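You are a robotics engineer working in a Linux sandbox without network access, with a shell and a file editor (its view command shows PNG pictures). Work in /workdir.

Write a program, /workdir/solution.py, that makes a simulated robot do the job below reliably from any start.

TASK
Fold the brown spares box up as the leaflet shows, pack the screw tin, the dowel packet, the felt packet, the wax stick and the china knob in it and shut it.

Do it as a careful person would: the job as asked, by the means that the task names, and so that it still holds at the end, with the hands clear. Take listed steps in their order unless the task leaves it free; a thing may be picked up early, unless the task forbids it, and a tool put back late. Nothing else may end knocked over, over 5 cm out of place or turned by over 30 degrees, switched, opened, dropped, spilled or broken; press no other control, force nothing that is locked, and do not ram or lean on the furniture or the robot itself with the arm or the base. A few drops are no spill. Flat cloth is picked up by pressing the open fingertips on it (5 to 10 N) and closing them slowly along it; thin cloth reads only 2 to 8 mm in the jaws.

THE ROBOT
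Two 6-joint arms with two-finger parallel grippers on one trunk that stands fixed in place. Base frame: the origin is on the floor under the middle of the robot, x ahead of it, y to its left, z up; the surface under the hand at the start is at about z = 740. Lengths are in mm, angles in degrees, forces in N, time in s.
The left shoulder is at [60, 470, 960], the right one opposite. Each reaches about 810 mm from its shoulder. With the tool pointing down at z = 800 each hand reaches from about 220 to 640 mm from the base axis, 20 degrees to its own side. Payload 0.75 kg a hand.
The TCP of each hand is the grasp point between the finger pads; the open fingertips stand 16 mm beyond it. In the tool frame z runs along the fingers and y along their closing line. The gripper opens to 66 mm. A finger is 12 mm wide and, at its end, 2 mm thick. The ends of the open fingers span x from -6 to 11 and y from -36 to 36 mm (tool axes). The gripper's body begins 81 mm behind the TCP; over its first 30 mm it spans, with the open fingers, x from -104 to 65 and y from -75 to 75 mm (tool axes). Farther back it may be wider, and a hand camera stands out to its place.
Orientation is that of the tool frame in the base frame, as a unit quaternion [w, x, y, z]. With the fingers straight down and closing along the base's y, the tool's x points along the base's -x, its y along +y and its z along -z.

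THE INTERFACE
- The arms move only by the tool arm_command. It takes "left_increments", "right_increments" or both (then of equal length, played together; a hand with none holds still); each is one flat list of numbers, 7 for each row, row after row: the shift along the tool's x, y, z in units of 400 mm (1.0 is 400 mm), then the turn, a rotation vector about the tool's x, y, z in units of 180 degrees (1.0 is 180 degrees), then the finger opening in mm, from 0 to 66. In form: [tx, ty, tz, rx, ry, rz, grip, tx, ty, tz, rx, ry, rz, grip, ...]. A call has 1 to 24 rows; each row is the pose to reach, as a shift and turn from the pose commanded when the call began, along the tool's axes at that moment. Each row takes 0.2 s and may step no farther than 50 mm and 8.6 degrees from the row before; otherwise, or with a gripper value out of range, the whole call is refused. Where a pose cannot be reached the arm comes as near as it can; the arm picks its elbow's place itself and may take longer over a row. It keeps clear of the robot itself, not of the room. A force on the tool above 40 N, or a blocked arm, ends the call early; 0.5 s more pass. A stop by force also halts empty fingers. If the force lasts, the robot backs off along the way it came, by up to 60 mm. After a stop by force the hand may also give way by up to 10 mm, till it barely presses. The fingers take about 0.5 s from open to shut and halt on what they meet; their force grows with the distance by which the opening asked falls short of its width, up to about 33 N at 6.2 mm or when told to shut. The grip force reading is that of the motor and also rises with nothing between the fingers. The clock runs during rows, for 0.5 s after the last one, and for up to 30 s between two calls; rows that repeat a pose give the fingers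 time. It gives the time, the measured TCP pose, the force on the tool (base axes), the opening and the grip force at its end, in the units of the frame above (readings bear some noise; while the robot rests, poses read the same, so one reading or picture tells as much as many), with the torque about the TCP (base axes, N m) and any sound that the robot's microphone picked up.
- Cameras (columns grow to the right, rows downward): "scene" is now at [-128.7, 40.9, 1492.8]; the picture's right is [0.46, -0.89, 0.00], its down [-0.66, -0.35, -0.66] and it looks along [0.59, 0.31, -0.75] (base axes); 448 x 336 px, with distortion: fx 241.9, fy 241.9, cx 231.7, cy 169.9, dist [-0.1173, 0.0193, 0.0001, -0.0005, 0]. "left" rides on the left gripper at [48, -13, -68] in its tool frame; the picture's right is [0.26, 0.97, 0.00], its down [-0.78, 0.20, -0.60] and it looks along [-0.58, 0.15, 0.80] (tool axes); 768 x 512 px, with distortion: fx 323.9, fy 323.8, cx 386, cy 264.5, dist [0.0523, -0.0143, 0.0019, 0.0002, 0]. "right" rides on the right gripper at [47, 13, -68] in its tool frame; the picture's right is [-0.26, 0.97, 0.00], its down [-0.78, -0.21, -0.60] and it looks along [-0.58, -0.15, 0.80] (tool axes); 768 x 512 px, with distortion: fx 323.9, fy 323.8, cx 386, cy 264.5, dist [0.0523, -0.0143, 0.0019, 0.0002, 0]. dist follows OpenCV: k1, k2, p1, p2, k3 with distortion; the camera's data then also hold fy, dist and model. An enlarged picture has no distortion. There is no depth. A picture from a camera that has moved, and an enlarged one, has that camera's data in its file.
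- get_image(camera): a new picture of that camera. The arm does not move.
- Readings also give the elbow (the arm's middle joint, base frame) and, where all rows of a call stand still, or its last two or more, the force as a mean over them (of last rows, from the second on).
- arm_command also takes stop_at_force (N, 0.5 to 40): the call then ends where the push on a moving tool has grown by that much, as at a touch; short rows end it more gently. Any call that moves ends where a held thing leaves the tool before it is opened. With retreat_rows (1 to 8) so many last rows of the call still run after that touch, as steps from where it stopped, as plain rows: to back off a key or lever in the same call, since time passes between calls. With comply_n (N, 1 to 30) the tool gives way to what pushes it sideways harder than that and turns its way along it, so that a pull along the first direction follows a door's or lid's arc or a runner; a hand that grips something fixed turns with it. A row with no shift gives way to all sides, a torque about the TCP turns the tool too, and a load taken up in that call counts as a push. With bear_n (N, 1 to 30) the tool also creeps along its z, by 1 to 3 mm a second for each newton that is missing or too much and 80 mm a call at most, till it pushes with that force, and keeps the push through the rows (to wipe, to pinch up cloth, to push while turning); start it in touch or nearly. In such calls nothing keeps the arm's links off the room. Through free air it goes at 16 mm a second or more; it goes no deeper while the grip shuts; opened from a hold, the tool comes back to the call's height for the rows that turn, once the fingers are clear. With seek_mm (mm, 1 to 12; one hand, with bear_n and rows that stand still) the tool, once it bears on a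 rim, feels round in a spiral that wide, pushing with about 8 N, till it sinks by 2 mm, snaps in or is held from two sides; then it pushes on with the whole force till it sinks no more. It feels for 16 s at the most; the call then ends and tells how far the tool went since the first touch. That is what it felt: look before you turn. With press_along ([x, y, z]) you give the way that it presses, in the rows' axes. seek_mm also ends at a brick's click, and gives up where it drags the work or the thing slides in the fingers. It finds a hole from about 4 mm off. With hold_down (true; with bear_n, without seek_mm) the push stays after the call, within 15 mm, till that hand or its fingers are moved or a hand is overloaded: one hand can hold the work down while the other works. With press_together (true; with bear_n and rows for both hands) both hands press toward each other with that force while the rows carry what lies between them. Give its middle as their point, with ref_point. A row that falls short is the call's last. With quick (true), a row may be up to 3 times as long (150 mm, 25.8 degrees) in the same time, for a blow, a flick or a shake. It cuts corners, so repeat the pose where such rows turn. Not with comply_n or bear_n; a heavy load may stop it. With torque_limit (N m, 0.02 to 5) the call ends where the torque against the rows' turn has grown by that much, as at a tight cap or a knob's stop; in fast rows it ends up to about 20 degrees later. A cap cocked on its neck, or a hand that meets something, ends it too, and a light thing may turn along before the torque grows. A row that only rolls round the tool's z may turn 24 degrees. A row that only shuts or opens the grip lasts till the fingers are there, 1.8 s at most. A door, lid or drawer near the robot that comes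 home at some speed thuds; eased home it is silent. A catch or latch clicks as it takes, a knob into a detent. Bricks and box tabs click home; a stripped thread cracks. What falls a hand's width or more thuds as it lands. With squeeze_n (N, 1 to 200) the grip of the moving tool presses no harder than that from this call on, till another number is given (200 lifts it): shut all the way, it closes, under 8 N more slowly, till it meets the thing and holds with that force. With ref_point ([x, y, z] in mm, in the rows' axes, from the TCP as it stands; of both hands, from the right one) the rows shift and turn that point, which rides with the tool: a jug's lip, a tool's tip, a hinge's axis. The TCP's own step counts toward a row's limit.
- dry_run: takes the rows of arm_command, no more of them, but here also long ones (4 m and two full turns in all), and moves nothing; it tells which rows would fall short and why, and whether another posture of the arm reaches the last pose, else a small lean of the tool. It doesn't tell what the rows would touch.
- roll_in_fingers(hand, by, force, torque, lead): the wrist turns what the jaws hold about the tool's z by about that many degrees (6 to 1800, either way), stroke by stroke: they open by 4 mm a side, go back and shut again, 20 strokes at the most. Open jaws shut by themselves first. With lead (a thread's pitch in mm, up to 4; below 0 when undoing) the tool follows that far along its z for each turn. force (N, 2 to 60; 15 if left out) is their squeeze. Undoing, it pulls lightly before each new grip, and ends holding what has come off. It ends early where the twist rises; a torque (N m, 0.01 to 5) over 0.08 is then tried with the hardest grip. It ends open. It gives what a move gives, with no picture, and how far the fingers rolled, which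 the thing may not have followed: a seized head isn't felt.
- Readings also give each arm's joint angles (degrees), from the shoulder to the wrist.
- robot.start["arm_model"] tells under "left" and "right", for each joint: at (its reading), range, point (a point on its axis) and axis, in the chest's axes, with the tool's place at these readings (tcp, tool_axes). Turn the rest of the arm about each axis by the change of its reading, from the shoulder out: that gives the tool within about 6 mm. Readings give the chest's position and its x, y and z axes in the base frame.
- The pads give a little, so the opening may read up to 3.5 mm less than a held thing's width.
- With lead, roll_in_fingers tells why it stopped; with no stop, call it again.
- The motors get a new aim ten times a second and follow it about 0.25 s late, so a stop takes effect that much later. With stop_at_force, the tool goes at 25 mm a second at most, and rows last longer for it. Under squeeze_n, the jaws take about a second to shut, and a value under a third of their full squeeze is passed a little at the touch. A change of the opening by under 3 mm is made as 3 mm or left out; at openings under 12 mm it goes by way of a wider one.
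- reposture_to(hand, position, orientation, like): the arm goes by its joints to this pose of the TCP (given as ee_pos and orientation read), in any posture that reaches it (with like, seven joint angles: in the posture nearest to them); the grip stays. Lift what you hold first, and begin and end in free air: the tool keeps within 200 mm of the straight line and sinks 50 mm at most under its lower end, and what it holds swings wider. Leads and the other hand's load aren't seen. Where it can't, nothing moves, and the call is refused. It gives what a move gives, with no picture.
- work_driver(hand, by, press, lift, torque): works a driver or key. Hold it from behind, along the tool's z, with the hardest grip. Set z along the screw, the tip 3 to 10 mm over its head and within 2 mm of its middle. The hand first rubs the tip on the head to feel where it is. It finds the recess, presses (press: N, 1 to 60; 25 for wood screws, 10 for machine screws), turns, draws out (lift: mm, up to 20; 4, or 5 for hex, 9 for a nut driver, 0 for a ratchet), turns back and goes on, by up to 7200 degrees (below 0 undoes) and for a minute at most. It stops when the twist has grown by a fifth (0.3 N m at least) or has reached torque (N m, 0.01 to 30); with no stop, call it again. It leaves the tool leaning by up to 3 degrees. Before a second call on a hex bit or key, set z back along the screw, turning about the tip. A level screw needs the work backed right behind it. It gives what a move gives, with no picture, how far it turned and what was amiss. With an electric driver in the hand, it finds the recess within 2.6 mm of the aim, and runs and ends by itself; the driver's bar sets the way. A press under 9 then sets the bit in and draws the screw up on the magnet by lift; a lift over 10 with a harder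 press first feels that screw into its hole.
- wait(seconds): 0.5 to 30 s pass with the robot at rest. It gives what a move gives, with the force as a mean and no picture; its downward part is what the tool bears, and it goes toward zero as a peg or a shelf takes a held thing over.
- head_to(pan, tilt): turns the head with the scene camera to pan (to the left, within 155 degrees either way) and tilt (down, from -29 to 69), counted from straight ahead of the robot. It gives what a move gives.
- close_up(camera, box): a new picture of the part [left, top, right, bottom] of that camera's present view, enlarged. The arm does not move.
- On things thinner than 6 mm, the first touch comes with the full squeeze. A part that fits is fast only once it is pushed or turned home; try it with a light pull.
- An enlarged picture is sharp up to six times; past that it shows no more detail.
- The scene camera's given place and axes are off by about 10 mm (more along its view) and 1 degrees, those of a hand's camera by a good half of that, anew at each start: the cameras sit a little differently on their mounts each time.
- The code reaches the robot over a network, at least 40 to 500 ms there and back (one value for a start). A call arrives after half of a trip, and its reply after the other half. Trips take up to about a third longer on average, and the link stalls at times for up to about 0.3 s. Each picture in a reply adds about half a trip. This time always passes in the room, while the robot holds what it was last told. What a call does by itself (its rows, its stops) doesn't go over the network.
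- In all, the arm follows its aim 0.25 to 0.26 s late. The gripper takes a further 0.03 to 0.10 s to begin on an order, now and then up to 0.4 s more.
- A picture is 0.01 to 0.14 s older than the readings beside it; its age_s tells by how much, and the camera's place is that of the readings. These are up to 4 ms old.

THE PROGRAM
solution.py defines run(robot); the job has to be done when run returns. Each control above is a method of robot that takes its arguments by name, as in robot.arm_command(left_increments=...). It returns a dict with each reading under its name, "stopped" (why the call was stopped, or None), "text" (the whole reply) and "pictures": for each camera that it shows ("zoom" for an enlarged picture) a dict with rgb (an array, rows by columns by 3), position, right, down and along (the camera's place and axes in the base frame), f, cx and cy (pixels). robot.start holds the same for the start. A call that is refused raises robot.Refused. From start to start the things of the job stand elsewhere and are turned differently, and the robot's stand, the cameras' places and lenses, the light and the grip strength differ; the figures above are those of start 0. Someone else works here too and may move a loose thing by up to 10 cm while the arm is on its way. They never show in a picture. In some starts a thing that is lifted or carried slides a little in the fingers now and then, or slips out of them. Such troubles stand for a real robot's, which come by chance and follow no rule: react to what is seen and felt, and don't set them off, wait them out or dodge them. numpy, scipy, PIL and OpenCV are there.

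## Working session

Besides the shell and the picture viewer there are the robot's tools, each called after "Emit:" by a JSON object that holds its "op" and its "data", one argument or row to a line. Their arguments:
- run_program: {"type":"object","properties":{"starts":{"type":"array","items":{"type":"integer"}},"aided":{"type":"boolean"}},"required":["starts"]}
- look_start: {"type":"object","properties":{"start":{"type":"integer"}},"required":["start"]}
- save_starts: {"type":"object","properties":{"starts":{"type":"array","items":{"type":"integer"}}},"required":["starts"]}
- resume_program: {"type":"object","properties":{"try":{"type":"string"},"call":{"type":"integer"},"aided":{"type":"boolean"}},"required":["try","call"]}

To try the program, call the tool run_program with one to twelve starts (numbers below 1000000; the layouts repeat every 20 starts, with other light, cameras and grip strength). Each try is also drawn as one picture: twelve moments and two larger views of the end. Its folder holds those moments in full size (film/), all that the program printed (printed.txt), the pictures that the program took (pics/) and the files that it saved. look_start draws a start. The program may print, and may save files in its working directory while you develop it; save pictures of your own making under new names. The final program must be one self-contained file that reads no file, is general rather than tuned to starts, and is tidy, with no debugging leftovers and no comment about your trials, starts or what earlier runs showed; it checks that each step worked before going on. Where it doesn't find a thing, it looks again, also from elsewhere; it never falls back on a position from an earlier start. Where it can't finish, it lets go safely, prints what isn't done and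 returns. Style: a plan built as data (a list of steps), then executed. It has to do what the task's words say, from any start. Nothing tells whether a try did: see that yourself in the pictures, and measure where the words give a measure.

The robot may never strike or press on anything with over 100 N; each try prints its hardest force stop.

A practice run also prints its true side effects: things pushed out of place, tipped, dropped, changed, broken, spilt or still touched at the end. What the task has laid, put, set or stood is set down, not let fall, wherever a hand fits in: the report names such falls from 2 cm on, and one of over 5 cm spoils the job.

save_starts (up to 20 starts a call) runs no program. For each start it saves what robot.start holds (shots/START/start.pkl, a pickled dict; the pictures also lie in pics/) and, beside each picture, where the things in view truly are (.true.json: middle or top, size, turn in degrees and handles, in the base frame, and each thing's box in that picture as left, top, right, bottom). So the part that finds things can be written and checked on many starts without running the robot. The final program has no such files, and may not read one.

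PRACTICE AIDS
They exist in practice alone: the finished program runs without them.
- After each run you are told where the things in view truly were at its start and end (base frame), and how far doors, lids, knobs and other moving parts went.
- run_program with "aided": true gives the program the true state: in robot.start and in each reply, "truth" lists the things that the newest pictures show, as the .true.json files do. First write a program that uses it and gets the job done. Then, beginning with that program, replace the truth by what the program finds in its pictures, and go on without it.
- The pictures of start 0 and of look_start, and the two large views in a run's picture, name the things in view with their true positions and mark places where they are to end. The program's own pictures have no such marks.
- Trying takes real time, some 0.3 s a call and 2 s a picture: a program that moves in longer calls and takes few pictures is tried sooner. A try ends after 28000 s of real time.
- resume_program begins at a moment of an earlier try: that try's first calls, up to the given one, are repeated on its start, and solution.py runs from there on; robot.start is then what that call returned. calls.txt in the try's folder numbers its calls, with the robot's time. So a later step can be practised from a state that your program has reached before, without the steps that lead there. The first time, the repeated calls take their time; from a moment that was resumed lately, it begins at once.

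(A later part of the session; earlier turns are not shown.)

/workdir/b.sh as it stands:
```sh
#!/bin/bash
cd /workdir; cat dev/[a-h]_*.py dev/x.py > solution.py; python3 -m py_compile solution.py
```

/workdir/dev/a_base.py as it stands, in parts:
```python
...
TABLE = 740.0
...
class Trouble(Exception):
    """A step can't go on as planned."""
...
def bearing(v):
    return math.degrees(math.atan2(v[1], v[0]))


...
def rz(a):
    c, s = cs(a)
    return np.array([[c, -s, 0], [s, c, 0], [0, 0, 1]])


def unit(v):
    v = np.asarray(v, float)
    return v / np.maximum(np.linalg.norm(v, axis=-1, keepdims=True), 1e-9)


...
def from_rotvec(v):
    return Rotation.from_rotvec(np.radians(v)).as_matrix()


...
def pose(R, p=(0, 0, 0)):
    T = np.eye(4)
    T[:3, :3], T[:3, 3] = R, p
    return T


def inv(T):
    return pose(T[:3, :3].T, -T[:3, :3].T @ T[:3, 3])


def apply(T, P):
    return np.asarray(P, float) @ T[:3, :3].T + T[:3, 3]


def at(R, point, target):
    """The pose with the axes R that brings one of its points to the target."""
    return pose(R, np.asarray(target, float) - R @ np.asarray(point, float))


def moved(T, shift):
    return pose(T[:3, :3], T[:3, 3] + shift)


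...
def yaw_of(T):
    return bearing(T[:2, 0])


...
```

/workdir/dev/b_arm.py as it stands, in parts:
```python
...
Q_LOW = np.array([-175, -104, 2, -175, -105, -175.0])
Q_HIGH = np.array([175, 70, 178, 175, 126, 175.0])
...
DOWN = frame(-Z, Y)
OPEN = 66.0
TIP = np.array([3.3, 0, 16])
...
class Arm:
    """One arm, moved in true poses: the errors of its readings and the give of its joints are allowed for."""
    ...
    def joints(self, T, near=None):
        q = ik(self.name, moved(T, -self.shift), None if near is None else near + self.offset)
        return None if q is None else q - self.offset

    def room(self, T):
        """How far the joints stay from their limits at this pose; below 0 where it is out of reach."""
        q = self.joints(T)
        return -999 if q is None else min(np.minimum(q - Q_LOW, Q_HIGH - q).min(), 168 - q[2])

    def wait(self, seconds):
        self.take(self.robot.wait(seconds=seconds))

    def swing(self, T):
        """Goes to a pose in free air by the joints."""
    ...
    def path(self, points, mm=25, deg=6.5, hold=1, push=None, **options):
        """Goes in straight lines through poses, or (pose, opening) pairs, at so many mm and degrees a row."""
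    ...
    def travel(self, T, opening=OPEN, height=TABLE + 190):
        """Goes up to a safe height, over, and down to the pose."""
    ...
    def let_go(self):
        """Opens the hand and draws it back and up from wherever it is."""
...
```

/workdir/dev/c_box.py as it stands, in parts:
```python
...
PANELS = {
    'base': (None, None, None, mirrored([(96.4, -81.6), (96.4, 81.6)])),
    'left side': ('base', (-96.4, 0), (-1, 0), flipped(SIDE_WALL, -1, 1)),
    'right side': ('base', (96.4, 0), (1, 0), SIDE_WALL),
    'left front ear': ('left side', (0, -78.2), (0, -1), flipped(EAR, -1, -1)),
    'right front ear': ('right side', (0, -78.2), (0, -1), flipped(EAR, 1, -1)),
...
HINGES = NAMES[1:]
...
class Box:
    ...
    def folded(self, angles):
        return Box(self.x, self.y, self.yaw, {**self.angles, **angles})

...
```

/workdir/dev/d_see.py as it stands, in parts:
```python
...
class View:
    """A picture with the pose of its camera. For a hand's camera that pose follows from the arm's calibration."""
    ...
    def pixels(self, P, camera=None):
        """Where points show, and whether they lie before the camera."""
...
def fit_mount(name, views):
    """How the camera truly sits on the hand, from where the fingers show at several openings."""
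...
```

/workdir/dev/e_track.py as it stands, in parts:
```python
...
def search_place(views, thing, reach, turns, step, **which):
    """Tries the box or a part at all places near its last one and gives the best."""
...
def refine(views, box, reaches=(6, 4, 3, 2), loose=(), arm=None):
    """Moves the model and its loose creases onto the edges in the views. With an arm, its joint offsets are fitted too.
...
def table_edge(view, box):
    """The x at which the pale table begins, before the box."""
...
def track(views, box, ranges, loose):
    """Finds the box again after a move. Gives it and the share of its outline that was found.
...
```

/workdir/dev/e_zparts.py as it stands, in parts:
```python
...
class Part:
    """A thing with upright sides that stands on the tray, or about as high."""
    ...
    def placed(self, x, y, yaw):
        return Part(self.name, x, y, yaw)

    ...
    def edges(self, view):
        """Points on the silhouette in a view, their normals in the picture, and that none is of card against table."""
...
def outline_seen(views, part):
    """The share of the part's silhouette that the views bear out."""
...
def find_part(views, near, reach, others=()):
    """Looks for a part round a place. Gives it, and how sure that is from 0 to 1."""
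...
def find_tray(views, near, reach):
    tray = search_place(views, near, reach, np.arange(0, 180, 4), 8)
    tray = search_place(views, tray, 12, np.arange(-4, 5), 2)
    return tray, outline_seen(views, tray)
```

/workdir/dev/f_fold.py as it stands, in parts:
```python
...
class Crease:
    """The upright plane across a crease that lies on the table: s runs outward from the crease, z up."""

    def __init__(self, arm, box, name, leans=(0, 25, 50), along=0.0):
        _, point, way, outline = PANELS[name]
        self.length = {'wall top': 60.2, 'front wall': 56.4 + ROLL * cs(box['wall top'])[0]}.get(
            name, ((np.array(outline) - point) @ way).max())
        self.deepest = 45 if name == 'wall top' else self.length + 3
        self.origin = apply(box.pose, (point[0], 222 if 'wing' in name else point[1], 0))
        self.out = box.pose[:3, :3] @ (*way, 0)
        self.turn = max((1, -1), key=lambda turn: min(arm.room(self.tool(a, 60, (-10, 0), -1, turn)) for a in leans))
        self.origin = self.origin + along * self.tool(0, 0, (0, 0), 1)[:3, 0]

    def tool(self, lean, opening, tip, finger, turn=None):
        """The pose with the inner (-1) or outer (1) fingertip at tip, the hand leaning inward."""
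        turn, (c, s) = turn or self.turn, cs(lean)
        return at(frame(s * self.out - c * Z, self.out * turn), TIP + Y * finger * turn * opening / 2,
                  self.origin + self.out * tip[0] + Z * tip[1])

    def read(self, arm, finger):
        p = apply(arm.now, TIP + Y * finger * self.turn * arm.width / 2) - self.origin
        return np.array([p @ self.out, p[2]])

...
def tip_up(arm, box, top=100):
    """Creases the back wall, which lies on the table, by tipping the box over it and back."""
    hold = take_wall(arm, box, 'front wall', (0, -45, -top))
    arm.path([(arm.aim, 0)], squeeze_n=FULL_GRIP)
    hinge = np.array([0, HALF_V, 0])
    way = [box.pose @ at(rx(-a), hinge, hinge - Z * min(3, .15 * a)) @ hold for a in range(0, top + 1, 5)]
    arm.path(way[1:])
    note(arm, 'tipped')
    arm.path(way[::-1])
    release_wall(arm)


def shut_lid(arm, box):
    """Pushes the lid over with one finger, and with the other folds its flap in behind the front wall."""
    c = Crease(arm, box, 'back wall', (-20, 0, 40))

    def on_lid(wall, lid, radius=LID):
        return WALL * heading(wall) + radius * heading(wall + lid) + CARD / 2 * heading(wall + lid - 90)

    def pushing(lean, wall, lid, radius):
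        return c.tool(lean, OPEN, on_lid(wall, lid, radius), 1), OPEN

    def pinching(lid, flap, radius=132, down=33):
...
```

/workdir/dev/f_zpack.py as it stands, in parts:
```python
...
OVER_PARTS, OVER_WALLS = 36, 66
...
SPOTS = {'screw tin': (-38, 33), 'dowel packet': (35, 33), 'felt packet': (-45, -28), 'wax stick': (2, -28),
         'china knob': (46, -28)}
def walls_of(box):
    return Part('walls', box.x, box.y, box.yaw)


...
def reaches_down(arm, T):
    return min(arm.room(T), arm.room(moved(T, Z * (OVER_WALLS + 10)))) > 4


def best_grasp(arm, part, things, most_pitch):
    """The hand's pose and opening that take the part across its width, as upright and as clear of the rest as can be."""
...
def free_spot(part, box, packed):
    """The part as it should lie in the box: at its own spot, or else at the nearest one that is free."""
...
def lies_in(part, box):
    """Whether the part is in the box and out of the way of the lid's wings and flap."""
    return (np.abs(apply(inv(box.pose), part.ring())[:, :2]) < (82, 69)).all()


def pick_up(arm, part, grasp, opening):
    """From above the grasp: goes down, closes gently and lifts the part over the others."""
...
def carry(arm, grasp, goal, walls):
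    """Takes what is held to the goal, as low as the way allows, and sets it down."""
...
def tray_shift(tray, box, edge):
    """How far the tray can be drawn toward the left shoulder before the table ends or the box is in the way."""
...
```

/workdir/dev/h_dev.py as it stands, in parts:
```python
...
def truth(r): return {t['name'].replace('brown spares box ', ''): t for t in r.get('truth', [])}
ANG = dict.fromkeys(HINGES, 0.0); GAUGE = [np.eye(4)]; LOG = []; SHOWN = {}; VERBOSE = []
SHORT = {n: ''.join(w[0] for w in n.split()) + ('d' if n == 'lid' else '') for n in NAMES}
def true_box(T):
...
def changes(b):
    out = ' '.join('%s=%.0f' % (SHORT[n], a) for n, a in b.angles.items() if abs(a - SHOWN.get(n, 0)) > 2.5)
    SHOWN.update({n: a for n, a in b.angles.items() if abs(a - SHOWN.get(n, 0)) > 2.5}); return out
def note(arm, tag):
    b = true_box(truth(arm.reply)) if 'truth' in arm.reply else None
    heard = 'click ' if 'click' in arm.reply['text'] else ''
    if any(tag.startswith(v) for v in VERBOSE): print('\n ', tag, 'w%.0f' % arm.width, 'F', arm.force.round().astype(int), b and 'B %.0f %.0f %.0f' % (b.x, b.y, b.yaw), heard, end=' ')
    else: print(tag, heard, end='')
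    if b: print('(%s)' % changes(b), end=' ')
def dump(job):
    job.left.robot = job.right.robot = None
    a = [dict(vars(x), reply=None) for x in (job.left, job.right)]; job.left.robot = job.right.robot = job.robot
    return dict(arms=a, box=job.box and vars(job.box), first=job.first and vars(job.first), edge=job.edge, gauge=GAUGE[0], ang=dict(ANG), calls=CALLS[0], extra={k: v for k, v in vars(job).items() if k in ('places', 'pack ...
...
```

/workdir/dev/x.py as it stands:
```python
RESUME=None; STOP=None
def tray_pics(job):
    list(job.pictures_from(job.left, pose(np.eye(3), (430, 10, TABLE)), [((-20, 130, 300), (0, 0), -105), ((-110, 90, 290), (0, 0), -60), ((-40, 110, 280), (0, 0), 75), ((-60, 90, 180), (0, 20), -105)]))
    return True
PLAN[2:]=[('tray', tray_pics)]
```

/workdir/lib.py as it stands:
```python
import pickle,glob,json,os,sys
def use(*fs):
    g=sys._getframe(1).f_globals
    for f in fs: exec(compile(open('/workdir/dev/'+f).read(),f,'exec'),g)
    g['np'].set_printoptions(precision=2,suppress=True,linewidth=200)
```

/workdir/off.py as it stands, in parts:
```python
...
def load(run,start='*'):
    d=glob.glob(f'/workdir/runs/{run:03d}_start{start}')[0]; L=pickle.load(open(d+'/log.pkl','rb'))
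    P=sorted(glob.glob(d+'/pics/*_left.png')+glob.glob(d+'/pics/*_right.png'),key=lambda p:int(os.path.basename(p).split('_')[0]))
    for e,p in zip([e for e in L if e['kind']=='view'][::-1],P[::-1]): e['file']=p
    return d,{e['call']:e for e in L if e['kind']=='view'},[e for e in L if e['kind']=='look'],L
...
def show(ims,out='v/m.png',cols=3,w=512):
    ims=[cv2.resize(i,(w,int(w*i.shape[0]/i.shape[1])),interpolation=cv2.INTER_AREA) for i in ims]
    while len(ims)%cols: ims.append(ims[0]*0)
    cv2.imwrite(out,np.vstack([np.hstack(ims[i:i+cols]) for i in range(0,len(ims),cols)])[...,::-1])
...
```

```bash
cd /workdir; python3 - <<'EOF'
s=open('dev/b_arm.py').read()
a=s.index('    def room(self, T):'); b=s.index('    def wait(')
s=s[:a]+'''    def room(self, *poses):
        """How far the joints stay from their limits on the way through the poses; below 0 where that can't be gone."""
        q, least = None, 999
        for T in poses:
            q = self.joints(T, q)
            if q is None:
                return -999
            least = min(least, *(q - Q_LOW), *(Q_HIGH - q), 168 - q[2])
        return least

'''+s[b:]
open('dev/b_arm.py','w').write(s)
s=open('dev/f_fold.py').read()
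s=s.replace("leans=(0, 25, 50), along=0.0","leans=range(47), along=0.0").replace("key=lambda turn: min(arm.room(self.tool(a, 60, (-10, 0), -1, turn)) for a in leans))","key=lambda turn: arm.room(*(self.tool(a, 60, (-15, 0), -1, turn) for a in leans)))")
s=s.replace("'front wall', (0, -45, -top))","'front wall', range(0, -top, -5))").replace("'back wall', (-20, 0, 40))","'back wall', range(-20, 41, 5))")
open('dev/f_fold.py','w').write(s)
s=open('dev/f_zpack.py').read()
s=s.replace("min(arm.room(T), arm.room(moved(T, Z * (OVER_WALLS + 10)))) > 4","arm.room(T, moved(T, Z * (OVER_WALLS + 10))) > 4")
open('dev/f_zpack.py','w').write(s)
EOF
cat > dev/g_job.py <<'EOF'
# ---------------------------------------------------------------- the job

SIGHT = unit([-.21, .055, 1.085])
PARKED = {'left': pose(DOWN, (330, 560, 1080)), 'right': pose(DOWN, (350, -450, 1000))}
# Each view: the camera's place, the point looked at and the turn of the hand, about the middle of what is looked at.
CALIBRATION_VIEWS = [
    ((-120, 0, 330), (-60, 0), -15), ((-200, -60, 260), (20, 0), -15), ((50, 40, 260), (-90, 0), -15),
    ((0, -150, 300), (0, -100), 75), ((0, -230, 240), (0, -20), 75), ((-150, 60, 260), (20, 130), 75),
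    ((20, 0, 300), (-10, 0), 140), ((-120, 120, 260), (0, 0), 140), ((-60, -170, 260), (0, 0), -150),
    ((-160, -50, 260), (20, -100), -105), ((0, 200, 280), (0, 140), -105), ((0, 250, 240), (0, 30), -105)]
BOX_VIEWS = [((-170, -50, 330), (-50, 0), -15), ((-10, 150, 320), (60, 60), -15), ((20, -190, 290), (0, -70), 75)]
TRAY_VIEWS = [((0, 160, 300), (0, 60), -105), ((-160, 40, 300), (-60, 15), -15), ((0, 200, 300), (0, 0), 75)]
PART_VIEWS = [((0, 50, 280), (0, 0), -105), ((-70, 0, 280), (0, 0), -15)]
OTHER_VIEWS = [((-160, 170, 330), (0, 0), 120), ((-160, 120, 330), (-60, 50), -60), ((-120, -90, 360), (0, 0), 30)]
ROLLED = {'front wall': 88, 'wall top': 85, 'left side': 90, 'right side': 90, 'left front ear': 90, 'right front ear': 90}
SHUT = {'back wall': 90, 'lid': 90, 'lid flap': 88, 'left lid wing': 90, 'right lid wing': 90}


def view_pose(arm, eye, target, turn):
    """The hand's pose that shows the target in the part of the picture that the fingers leave free."""
    R = rz(turn) @ DOWN
    now, wanted = R @ SIGHT, unit(target - eye)
    R = from_rotvec(unit(np.cross(now, wanted)) * math.degrees(math.acos(min(1, now @ wanted)))) @ R
    return at(R, arm.mount[:3, 3], eye)


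class Job:
    """The steps of the job. Each looks at what it has done, tries again if need be, and tells whether it worked."""

    def __init__(self, robot):
        self.robot = robot
        self.arm = Arm(robot, 'left')
        self.box = self.first = self.edge = self.tray = self.tray_home = None
        self.loose, self.parts = set(), {}

    def picture(self):
        self.arm.wait(.5)
        return View(self.robot.get_image(camera='left')['pictures']['left'], self.arm)

    def pictures_from(self, origin, spots):
        for eye, target, turn in spots:
            T = view_pose(self.arm, apply(origin, eye), apply(origin, (*target, 0)), turn + yaw_of(origin))
            if self.arm.room(T) > 3:
                self.arm.travel(T, height=min(T[2, 3], TABLE + 190))
                yield self.picture()

    def attempt(self, move, *args):
        try:
            move(self.arm, *args)
        except (Trouble, self.robot.Refused) as trouble:
            print(f'Trying again: {trouble}')
            self.arm.let_go()

    def find_blank(self):
        Arm(self.robot, 'right').swing(PARKED['right'])
        scene = View(self.robot.start['pictures']['scene'])
        for pan in (20, 40, 30):
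            self.box, found = find_blank(scene)
            if found > .4:
                self.edge = table_edge(scene, self.box) - self.box.x
                return True
            self.arm.swing(PARKED['left'])
            self.robot.head_to(pan=pan, tilt=52)
            scene = View(self.robot.get_image(camera='scene')['pictures']['scene'])
        return False

    def fit_camera(self, view):
        grips = [view]
        for opening in (45, 25):
            self.arm.path([(self.arm.aim, opening)], hold=4)
            grips.append(self.picture())
        self.arm.path([(self.arm.aim, OPEN)], hold=3)
        self.arm.mount = fit_mount('left', grips)

    def calibrate(self):
        """Fits the errors of the arm's readings to views of the flat blank from all round."""
        for reach in (90, 160, 160):
            self.arm.offset, self.arm.shift, views = np.zeros(6), np.zeros(3), []
            for view in self.pictures_from(pose(np.eye(3), apply(self.box.pose, (0, 60, 0))), CALIBRATION_VIEWS):
                if not views:
                    self.fit_camera(view)
                    self.box = search_place([view], self.box, reach, np.arange(-reach / 9, reach / 9 + 1, 2), 5)
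                views.append(view)
                self.box, _ = refine(views, self.box, (30, 18, 10, 6, 3) if len(views) < 6 else (8, 4), arm=self.arm)
            self.box, found = refine(views, self.box, (4, 3, 2), arm=self.arm)
            note(self.arm, 'calibrated %.2f' % found)
            if found > .7:
                self.first, self.edge = self.box, self.edge + self.box.x
                return True
        return False

    def look(self, ranges=None, v=0):
        """Finds the box again. ranges holds the creases that were just worked, with the angles that they may have."""
        ranges, views = ranges or {}, []
        self.loose |= set(ranges)
        for spots in (BOX_VIEWS, OTHER_VIEWS):
            views += self.pictures_from(self.box.pose @ pose(np.eye(3), (0, v, 0)), spots)
            box, found = track(views, self.box, ranges, self.loose)
            seen(self, views, box, found, ranges)
            if found > .5:
                self.box = box
                return
        raise Trouble('the box does not look as it should')

    def raise_flap(self, name, top, least):
        for _ in range(9):
            angle = self.box[name]
            if angle >= least:
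                return True
            crease = Crease(self.arm, self.box, name, along=0 if PANELS[name][2][0] else 10)
            if angle < 7:
                self.attempt(lift, crease)
            else:
                self.attempt(squeeze, crease, angle, top)
            if 'side' in name and angle > 55:
                self.loose |= {ear for ear in HINGES if PANELS[ear][0] == name}
            self.look({name: (-3, 100)}, 190 if 'lid' in name else 0)
        return self.box[name] >= least - 4

    def raise_sides(self):
        first, second = ('left side', 'right side')[::1 if self.box.x - self.edge > 180 else -1]
        return self.raise_flap(first, 150, 80) and self.centre(first, 10, 8) and self.raise_flap(second, 150, 80)

    def centre(self, wall, dy, within):
        """Slides the box by a wall to where there is room round it, if it is not there."""
        goal = (self.edge + 180, self.first.y + dy, 0)
        for _ in range(4):
            if math.dist(goal[:2], (self.box.x, self.box.y)) < within + 8 and abs(self.box.yaw) < 4 + within / 5:
                return True
            self.attempt(slide, self.box, wall, self.box.placed(*goal))
            self.box = self.box.placed(*goal)
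            self.look()
        return False

    def fold_ear(self, name):
        for _ in range(4):
            if self.box[name] >= 76:
                return True
            self.attempt(sweep_ear, self.box, name)
            self.look({name: (-12, 110)})
        return self.box[name] >= 60

    def square_side(self, name):
        for _ in range(3):
            if self.box[name] >= 83:
                return True
            self.attempt(squeeze, Crease(self.arm, self.box, name), self.box[name], 95)
            self.look({name: (40, 100)})
        return self.box[name] >= 80

    def roll_front(self):
        for _ in range(3):
            self.attempt(roll_over, self.box)
            self.box = self.box.folded(ROLLED)
            self.look({'inner wall': (0, 100)})
            if self.box['front wall'] > 84 and self.box['wall top'] + self.box['inner wall'] > 170:
                self.box = self.box.folded({**ROLLED, 'front wall': 90, 'inner wall': 95})
                self.loose = {'left back ear', 'right back ear'}
                return True
        return False

    def crease_back(self):
        for _ in range(3):
            self.attempt(tip_up, self.box)
            self.look({'back wall': (0, 70), 'lid': (-3, 12)})
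            if self.box['back wall'] > 18:
                return True
        return False

    def others(self, name):
        """What else stands round a part."""
        return [part for part in self.parts.values() if part.name != name] + [self.tray, walls_of(self.box)]

    def survey(self):
        """Finds the tray and the parts that are still on it or near it."""
        near, views = self.tray or Part('tray', self.first.x - 10, self.first.y - 360), []
        wanted = [name for name in SPOTS if name not in self.parts or not lies_in(self.parts[name], self.box)]
        for spots in (TRAY_VIEWS, OTHER_VIEWS):
            views += self.pictures_from(pose(np.eye(3), near.pose[:3, 3]), spots)
            self.tray, sure = find_tray(views, near, 160)
            near = self.tray if sure > .6 else near
            self.parts = {name: part for name, part in self.parts.items() if name not in wanted}
            for name in wanted:
                part, found = find_part(views, Part(name, near.x, near.y), 240, self.others(name))
                seen_part(self, views, part, found)
                if found > .45:
                    self.parts[name] = part
            seen_part(self, views, self.tray, sure)
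            if sure > .6 and len(self.parts) == len(SPOTS):
                return True
        return False

    def seek(self, name):
        """Finds a part round the place where it should be, and else wherever it is."""
        near, views = self.parts[name], []
        for spots, reach in ((PART_VIEWS, 45), (OTHER_VIEWS, 210)):
            views += self.pictures_from(pose(np.eye(3), near.pose[:3, 3]), spots)
            part, sure = find_part(views, near, reach, self.others(name))
            seen_part(self, views, part, sure)
            if sure > .45:
                self.parts[name] = part
                return True
        del self.parts[name]
        return self.survey()

    def shift_tray(self, shift):
        tray = self.tray
        self.attempt(slide_tray, tray, shift, list(self.parts.values()) + [walls_of(self.box)])
        self.tray = tray.placed(tray.x + shift[0], tray.y + shift[1], tray.yaw)
        return self.survey()

    def move_part(self, arm, part, grasp, opening):
        """Takes a part to the box, if it is still where it was seen. One that is far off is only brought nearer."""
        arm.travel(moved(grasp, Z * 75), opening, TABLE + 150)
        view = self.picture()
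        there = search_place([view], part, 6, [0], 1)
        seen_part(self, [view], there, outline_seen([view], there))
        if outline_seen([view], there) < .5:
            return
        grasp = moved(grasp, there.pose[:3, 3] - part.pose[:3, 3])
        goal = free_spot(part, self.box, [other for other in self.others(part.name)[:-2] if lies_in(other, self.box)])
        hand = pose(rz(goal.yaw - bearing(grasp[:2, 1]) + 90) @ grasp[:3, :3])
        hand = at(hand[:3, :3], TIP, (goal.x, goal.y, apply(grasp, TIP)[2] - 1.2))
        try:
            pick_up(arm, part, grasp, opening)
            carry(arm, grasp, hand, walls_of(self.box))
        finally:
            self.parts[part.name] = part.placed(*apply(arm.now, TIP)[:2], goal.yaw)

    def pack(self, name):
        for _ in range(6):
            part = self.parts[name]
            if lies_in(part, self.box):
                return True
            grasp = best_grasp(self.arm, part, self.others(name), 10 if self.tray_home is None else 25)
            if grasp:
                self.attempt(self.move_part, part, *grasp)
                found = self.seek(name)
            else:
                self.tray_home = self.tray_home or self.tray
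                found = self.shift_tray(tray_shift(self.tray, self.box, self.edge))
            if not found:
                break
        return False

    def return_tray(self):
        for _ in range(3):
            shift = (self.tray_home or self.tray).pose[:3, 3] - self.tray.pose[:3, 3]
            if np.linalg.norm(shift) < 15:
                return True
            self.shift_tray(shift)
        return False

    def shut(self):
        self.look()
        self.attempt(shut_lid, self.box)
        self.box = self.box.folded(SHUT)
        self.look({'back wall': (24, 96), 'lid': (0, 96)})
        return self.box['back wall'] > 84 and self.box['back wall'] + self.box['lid'] > 176

    def park(self):
        self.arm.travel(PARKED['left'])
        return True


PLAN = [
    ('find the blank', Job.find_blank),
    ('calibrate the arm', Job.calibrate),
    ('raise the sides', Job.raise_sides),
    ('fold the left front ear in', Job.fold_ear, 'left front ear'),
    ('fold the right front ear in', Job.fold_ear, 'right front ear'),
    ('fold the left back ear in', Job.fold_ear, 'left back ear'),
    ('fold the right back ear in', Job.fold_ear, 'right back ear'),
    ('make room for the front wall', Job.centre, 'left side', 10, 25),
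    ('crease the top of the front wall', Job.raise_flap, 'wall top', 150, 80),
    ('raise the front wall', Job.raise_flap, 'front wall', 115, 58),
    ('square the left side', Job.square_side, 'left side'),
    ('square the right side', Job.square_side, 'right side'),
    ('roll the front wall over the ears', Job.roll_front),
    ('make room for the lid', Job.centre, 'front wall', -50, 8),
    ('crease the flap', Job.raise_flap, 'lid flap', 122, 64),
    ('crease the left wing', Job.raise_flap, 'left lid wing', 150, 85),
    ('crease the right wing', Job.raise_flap, 'right lid wing', 150, 85),
    ('put the box back in its place', Job.centre, 'front wall', 20, 5),
    ('crease the back wall', Job.crease_back),
    ('find the parts', Job.survey),
    *((f'pack the {name}', Job.pack, name) for name in SPOTS),
    ('put the tray back', Job.return_tray),
    ('shut the lid', Job.shut),
    ('take the hand away', Job.park),
]


EOF
python3 - <<'EOF'
s=open('dev/h_dev.py').read()
a=s.index('def dump(job)')
s=s[:a]+'''def flat(o):
    if isinstance(o, Box): return ('Box', o.x, o.y, o.yaw, o.angles)
    if isinstance(o, Part): return ('Part', o.name, o.x, o.y, o.yaw)
    if isinstance(o, dict): return {k: flat(v) for k, v in o.items()}
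    return o.copy() if isinstance(o, (set, list)) else o
def unflat(o):
    if isinstance(o, tuple) and o[0] in ('Box', 'Part'): return globals()[o[0]](*o[1:])
    if isinstance(o, dict): return {k: unflat(v) for k, v in o.items()}
    return o
def dump(job):
    return dict(arm=dict(vars(job.arm), reply=None, robot=None), job=flat({k: v for k, v in vars(job).items() if k not in ('robot', 'arm')}), gauge=GAUGE[0], ang=dict(ANG), calls=CALLS[0])
CALLS = [0]
class Counted:
    def __init__(s, robot): s.r = robot; s.start = robot.start; s.Refused = robot.Refused
    def __getattr__(s, n):
        def call(**kw): CALLS[0] += 1; return getattr(s.r, n)(**kw)
        return call
_picture = Job.picture
def picture(self):
    v = _picture(self); arm = self.arm; v.call = CALLS[0]; v.truth = {}
    if 'truth' in self.robot.start: arm.wait(.5); v.truth = truth(arm.reply)
    LOG.append(dict(kind='view', call=v.call, hand=arm.name, q=v.q, width=v.width, lens=v.lens, truth=v.truth, offset=arm.offset, shift=arm.shift, mount=arm.mount)); return v
Job.picture = picture
EST = dict.fromkeys(HINGES, 0.0)
def seen(job, views, box, found, ranges):
    T = {}
    for w in views: T.update(w.truth)
    b = true_box(T) if T else None
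    LOG.append(dict(kind='look', calls=[w.call for w in views], prior=vars(job.box), true=vars(b or box), est=vars(box), ranges=ranges, loose=set(job.loose), seen=list(T)))
    out = ' '.join('%s=%.0f' % (SHORT[n], a) for n, a in box.angles.items() if abs(a - EST[n]) > 3.5 or n in ranges); EST.update({n: a for n, a in box.angles.items() if abs(a - EST[n]) > 3.5 or n in ranges})
    if math.dist((box.x, box.y), (job.box.x, job.box.y)) > 8 or abs(box.yaw - job.box.yaw) > 3: out += ' B%+.0f%+.0f%+.0f' % (box.x - job.box.x, box.y - job.box.y, box.yaw - job.box.yaw)
    if found < .7: out += ' q%.2f' % found
    if b:
        bad = ' '.join('%s:%.0f/%.0f' % (SHORT[n], box[n], b[n]) for n in HINGES if n in T and abs(box[n] - b[n]) > (4 if n in ranges else 9))
        if math.dist((box.x, box.y), (b.x, b.y)) > 3: bad += ' xy%.0f,%.0f' % (box.x - b.x, box.y - b.y)
        if bad: out += ' ERR ' + bad
    print('>' + out, end='| ')
def seen_part(job, views, part, sure):
    T = {}
    for w in views: T.update(w.truth)
    t = T.get(part.name if part.name != 'tray' else 'flat grey tray'); e = t and math.dist(apply(GAUGE[0], t['centre'])[:2], (part.x, part.y))
    LOG.append(dict(kind='part', calls=[w.call for w in views], est=flat(part), sure=sure, true=t))
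    print('%s%.1f%s' % (part.name[:2], sure, ' ERR%.0f' % e if t and e > 5 else ''), end=' ')
def run(robot):
    job = Job(Counted(robot)); start = 0
    if RESUME:
        s = [e for e in pickle.load(open('/workdir/runs/%s/log.pkl' % RESUME[0], 'rb')) if e['kind'] == 'step' and e['i'] == RESUME[1]][0]; start = s['i']; CALLS[0] = s['calls']
        if 'arms' in s:
            s['arm'] = s['arms'][0]; mk = lambda d: ('Box', d['x'], d['y'], d['yaw'], d['angles']); s['job'] = dict(box=mk(s['box']), first=mk(s['first']), edge=s['edge'], loose={'left back ear', 'right back ear', 'back wall', 'lid', 'lid flap', 'left lid wing', 'right lid wing'})
        vars(job.arm).update(s['arm'], robot=job.robot, reply=robot.start); vars(job).update(unflat(s['job']))
        GAUGE[0] = s['gauge']; ANG.update(s['ang']); SHOWN.update(ANG); EST.update(job.box.angles)
    try:
        for i, (what, step, *args) in list(enumerate(PLAN))[start:STOP]:
            LOG.append(dict(kind='step', i=i, **dump(job))); print('\\n%d@%d' % (i, CALLS[0]), end=' ')
            try: ok = step(job, *args)
            except (Trouble, robot.Refused) as e: ok = False; print('RAISED', e)
            if what == 'calibrate the arm' and 'truth' in robot.start:
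                T = {}
                for e in LOG: T.update(e.get('truth', {}))
                b = true_box(T); GAUGE[0] = job.box.pose @ inv(b.pose)
            if not ok: print('FAILED', what); break
        else: LOG.append(dict(kind='step', i=i + 1, **dump(job))); print('\\n%d@%d' % (i + 1, CALLS[0]))
    finally: pickle.dump(LOG, open('log.pkl', 'wb'))
'''
s=s.replace("""    else: print(tag, heard, end='')
    if b: print('(%s)' % changes(b), end=' ')""","""    else: print(tag, heard, end='')
    if b and VERBOSE: print('(%s)' % changes(b), end=' ')""")
open('dev/h_dev.py','w').write(s)
EOF
echo "RESUME=('083_start3',19); STOP=None; VERBOSE+=['b55','b90','l45','over','flap','in','shut']" > dev/x.py; ./b.sh
```

```text
(no output)
```

Emit:
{"op": "resume_program", "data": {
  "try": "083_start3",
  "call": 1400,
  "aided": true
}}

```text
start 3: the program ran to its end; ended at 2778 s after 241 calls; force stops 0; side effects: none; picture: runs/085_start3/film.png
truly, at the start (base frame, mm): brown spares box middle [455.0, 399.0, 741.0], turned -17.0 degrees; screw tin middle [462.0, 111.0, 753.0], turned -85.0 degrees; brown spares box inside top [456.0, 400.0, 743.0], turned -17.0 degrees; dowel packet middle [373.0, 78.0, 753.0], turned -79.0 degrees; felt packet middle [468.0, 27.0, 752.0], turned -93.0 degrees; wax stick middle [384.0, -38.0, 752.0], turned -90.0 degrees; china knob middle [477.0, -51.0, 756.0], turned -85.0 degrees; brown spares box left front ear middle [305.0, 331.0, 741.0], turned to -0.0 degrees (shut 90.0, open 0.0); brown spares box inner wall middle [406.0, 235.0, 741.0], turned to -0.0 degrees (shut 90.0, open 0.0); brown spares box wall top middle [415.0, 264.0, 741.0], turned to -0.0 degrees (shut 90.0, open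 0.0); brown spares box front wall middle [424.0, 294.0, 741.0], turned to -0.0 degrees (shut 90.0, open 0.0); flat grey tray middle [424.0, 24.0, 745.0], turned -85.0 degrees; brown spares box left side middle [336.0, 434.0, 741.0], turned to 0.0 degrees (shut 90.0, open 0.0); brown spares box right front ear middle [543.0, 260.0, 741.0], turned to -0.0 degrees (shut 90.0, open 0.0); brown spares box left back ear middle [367.0, 537.0, 741.0], turned to 0.0 degrees (shut 90.0, open 0.0); brown spares box right side middle [574.0, 363.0, 741.0], turned to 0.0 degrees (shut 90.0, open 0.0)
truly, at the end (base frame, mm): brown spares box lid middle [441.0, 410.0, 796.0], turned to 92.4 degrees (shut 90.0, open 0.0); brown spares box back wall middle [443.0, 486.0, 769.0], turned to 87.7 degrees (shut 90.0, open 0.0); brown spares box left lid wing middle [349.0, 409.0, 775.0], turned to 89.7 degrees (shut 90.0, open 0.0); brown spares box left side middle [345.0, 405.0, 769.0], turned to 89.3 degrees (shut 90.0, open 0.0); brown spares box wall top middle [439.0, 325.0, 797.0], turned to 88.7 degrees (shut 90.0, open 0.0); brown spares box lid flap middle [440.0, 333.0, 773.0], turned to 87.4 degrees (shut 90.0, open 0.0); brown spares box right lid wing middle [534.0, 405.0, 775.0], turned to 88.1 degrees (shut 90.0, open 0.0); brown spares box front wall middle [439.0, 321.0, 769.0], turned to 89.5 degrees (shut 90.0, open 0.0); brown spares box right side middle [538.0, 401.0, 769.0], turned to 89.3 degrees (shut 90.0, open 0.0)
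truly, parts that move: brown spares box left front ear turns from 90 (shut) to 0 (open) degrees: -0 at the start, -27.5 to 153 on the way, 89.6 at the end; brown spares box inner wall turns from 90 (shut) to 0 (open) degrees: -0 at the start, -2.1 to 107.3 on the way, 90.6 at the end; brown spares box wall top turns from 90 (shut) to 0 (open) degrees: -0 at the start, -0.2 to 149.4 on the way, 88.7 at the end; brown spares box front wall turns from 90 (shut) to 0 (open) degrees: -0 at the start, -0.1 to 113.6 on the way, 89.5 at the end; brown spares box left side turns from 90 (shut) to 0 (open) degrees: 0 at the start, 0 to 146.1 on the way, 89.3 at the end; brown spares box right front ear turns from 90 (shut) to 0 (open) degrees: -0 at the start, -22.6 to 153.1 on the way, 89.6 at the end; brown spares box left back ear turns from 90 (shut) to 0 (open) degrees: 0 at the start, -27.4 to 141.1 on the way, 89.5 at the end; brown spares box right side turns from 90 (shut) to 0 (open) degrees: 0 at the start, 0 to 144.6 on the way, 89.3 at the end

19@1400 sc1.0 do1.0 fe1.0 wa1.0 ch0.4 tr0.9 ERR7 sc1.0 do1.0 fe1.0 wa1.0 ch0.5 tr0.9 ERR7 
20@1420 sc1.0 Trying again: the fingers met something above the screw tin
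sc1.0 sc1.0 held48 () sc1.0 
21@1460 do1.0 held33 () do1.0 
22@1483 fe1.0 held39 () fe1.0 
23@1506 wa1.0 held22 () wa1.0 
24@1529 rim2.6 () ch0.4 tr0.9 ch0.5 tr0.9 ch0.9 held30 () ch0.6 
25@1583 rim2.6 () tr0.9 
26@1603 >| 
  b55 w66 F [2 2 0] B 443 410 -1  (lbe=87 rbe=87 bw=56 ld=6) 
  b90 w66 F [2 1 0] B 443 409 -1  (lbe=90 rbe=90 bw=90 ld=12) 
  l45 w66 F [0 1 3] B 443 407 -1  (ld=43) 
  over w50 F [-4  2  1] B 443 405 -1  (ld=58) 
  flap w35 F [-2  1  1] B 443 406 -1  (bw=85 ld=71 lf=103) 
  in w35 F [-4  1  2] B 442 407 -1  (ld=79) 
  shut w66 F [1 0 3] B 442 408 -1  (ld=92 lf=88) >lbe=79 rbe=79 bw=87 ld=92 llw=105 rlw=72 ERR lbe:79/90 rbe:79/90 llw:105/90 rlw:72/88 lf:68/87| 
27@1640 
28@1641
```

```bash
cd /workdir; ls runs | tail -3; cat dev/x.py; cat runs/085_start3/printed.txt | tail -22 | cut -c1-200
```

```text
084_start5
084_start7
085_start3
RESUME=('083_start3',19); STOP=None; VERBOSE+=['b55','b90','l45','over','flap','in','shut']

19@1400 sc1.0 do1.0 fe1.0 wa1.0 ch0.4 tr0.9 ERR7 sc1.0 do1.0 fe1.0 wa1.0 ch0.5 tr0.9 ERR7 
20@1420 sc1.0 Trying again: the fingers met something above the screw tin
sc1.0 sc1.0 held48 () sc1.0 
21@1460 do1.0 held33 () do1.0 
22@1483 fe1.0 held39 () fe1.0 
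23@1506 wa1.0 held22 () wa1.0 
24@1529 rim2.6 () ch0.4 tr0.9 ch0.5 tr0.9 ch0.9 held30 () ch0.6 
25@1583 rim2.6 () tr0.9 
26@1603 >| 
  b55 w66 F [2 2 0] B 443 410 -1  (lbe=87 rbe=87 bw=56 ld=6) 
  b90 w66 F [2 1 0] B 443 409 -1  (lbe=90 rbe=90 bw=90 ld=12) 
  l45 w66 F [0 1 3] B 443 407 -1  (ld=43) 
  over w50 F [-4  2  1] B 443 405 -1  (ld=58) 
  flap w35 F [-2  1  1] B 443 406 -1  (bw=85 ld=71 lf=103) 
  in w35 F [-4  1  2] B 442 407 -1  (ld=79) 
  shut w66 F [1 0 3] B 442 408 -1  (ld=92 lf=88) >lbe=79 rbe=79 bw=87 ld=92 llw=105 rlw=72 ERR lbe:79/90 rbe:79/90 llw:105/90 rlw:72/88 lf:68/87| 
27@1640 
28@1641
```

View /workdir/runs/085_start3/film.png

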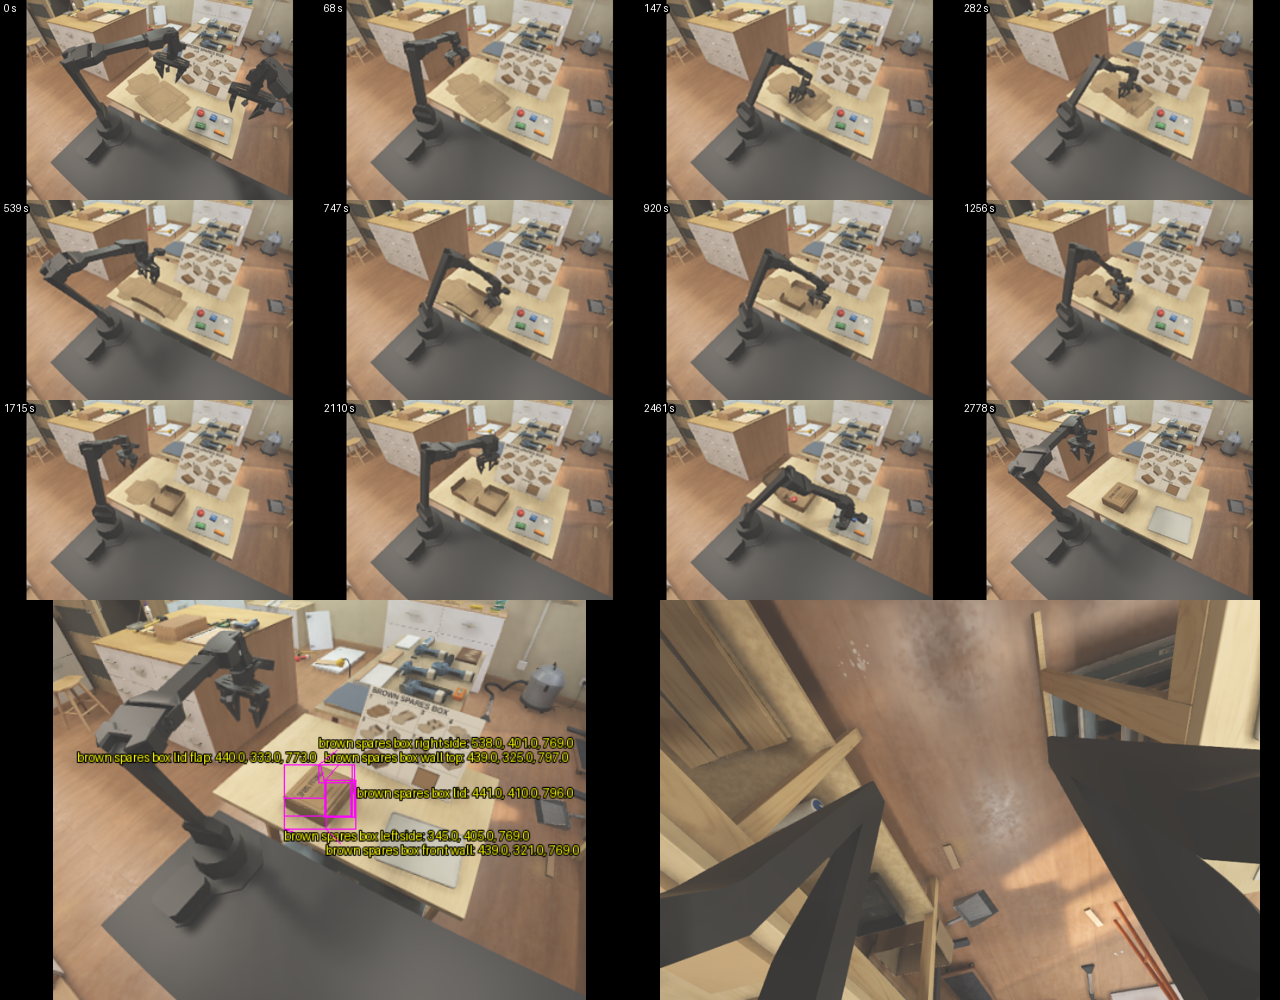

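```bash
cd /workdir; python3 - <<'EOF'
from off import *
d,V,K,L=load(85); ims=[]
P=[e for e in L if e['kind']=='part']; G=L[0]['gauge']; print(G[:3,3],yaw_of(G))
for i,e in enumerate(P[:18]):
    if e['true'] and e['est'][1] in ('tray','screw tin'): print(i,e['est'][1],np.array(e['est'][2:]),apply(G,e['true']['centre'])[:2],e['true']['yaw'],e['calls'])
def dp(v,parts):
    im=v.rgb.copy()
    for p in parts:
        for u in v.pixels(p.edges(v)[0]): cv2.circle(im,tuple(int(round(a)) for a in u),1,(255,0,255),-1)
    return im[:340]
parts=[Part(*e['est'][1:]) for e in P[6:12]]
ims=[dp(view(d,V[c]),parts) for c in P[0]['calls']]+[dp(view(d,V[P[i]['calls'][0]]),[Part(*P[i]['est'][1:])]) for i in (12,13,14)]
show(ims,cols=3,w=640)
EOF
grep -n "" runs/085_start3/calls.txt | sed -n '1421,1430p' | cut -c1-160
```

```text
[4.16 1.36 0.  ] 0.4582781747673925
0 screw tin [466.97 117.62   0.  ] [465.26 116.05] -85.0 [1403, 1407, 1411]
5 tray [427.97  35.62  96.  ] [427.95  28.75] -85.0 [1403, 1407, 1411]
6 screw tin [466.97 117.62   0.  ] [465.26 116.05] -85.0 [1403, 1407, 1411, 1415, 1419]
11 tray [427.97  35.62  96.  ] [427.95  28.75] -85.0 [1403, 1407, 1411, 1415, 1419]
12 screw tin [466.97 117.62   0.  ] [465.26 116.05] -85.0 [1424]
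13 screw tin [436.41 112.23   0.  ] [435.3  110.81] -83.0 [1432, 1436]
14 screw tin [436.41 112.23   0.  ] [435.3  110.81] -83.0 [1441]
15 screw tin [410.84 442.32   0.  ] [410.64 442.62] -131.0 [1455, 1459]
1421:1421 2387.5 s reposture_to
1422:1422 2388.9 s arm_command
1423:1423 2390.2 s wait
1424:1424 2390.4 s get_image
1425:1425 2392.0 s wait
1426:1426 2393.7 s arm_command
1427:1427 2395.5 s arm_command
1428:1428 2399.5 s arm_command
1429:1429 2400.7 s arm_command
1430:1430 2402.4 s reposture_to
```

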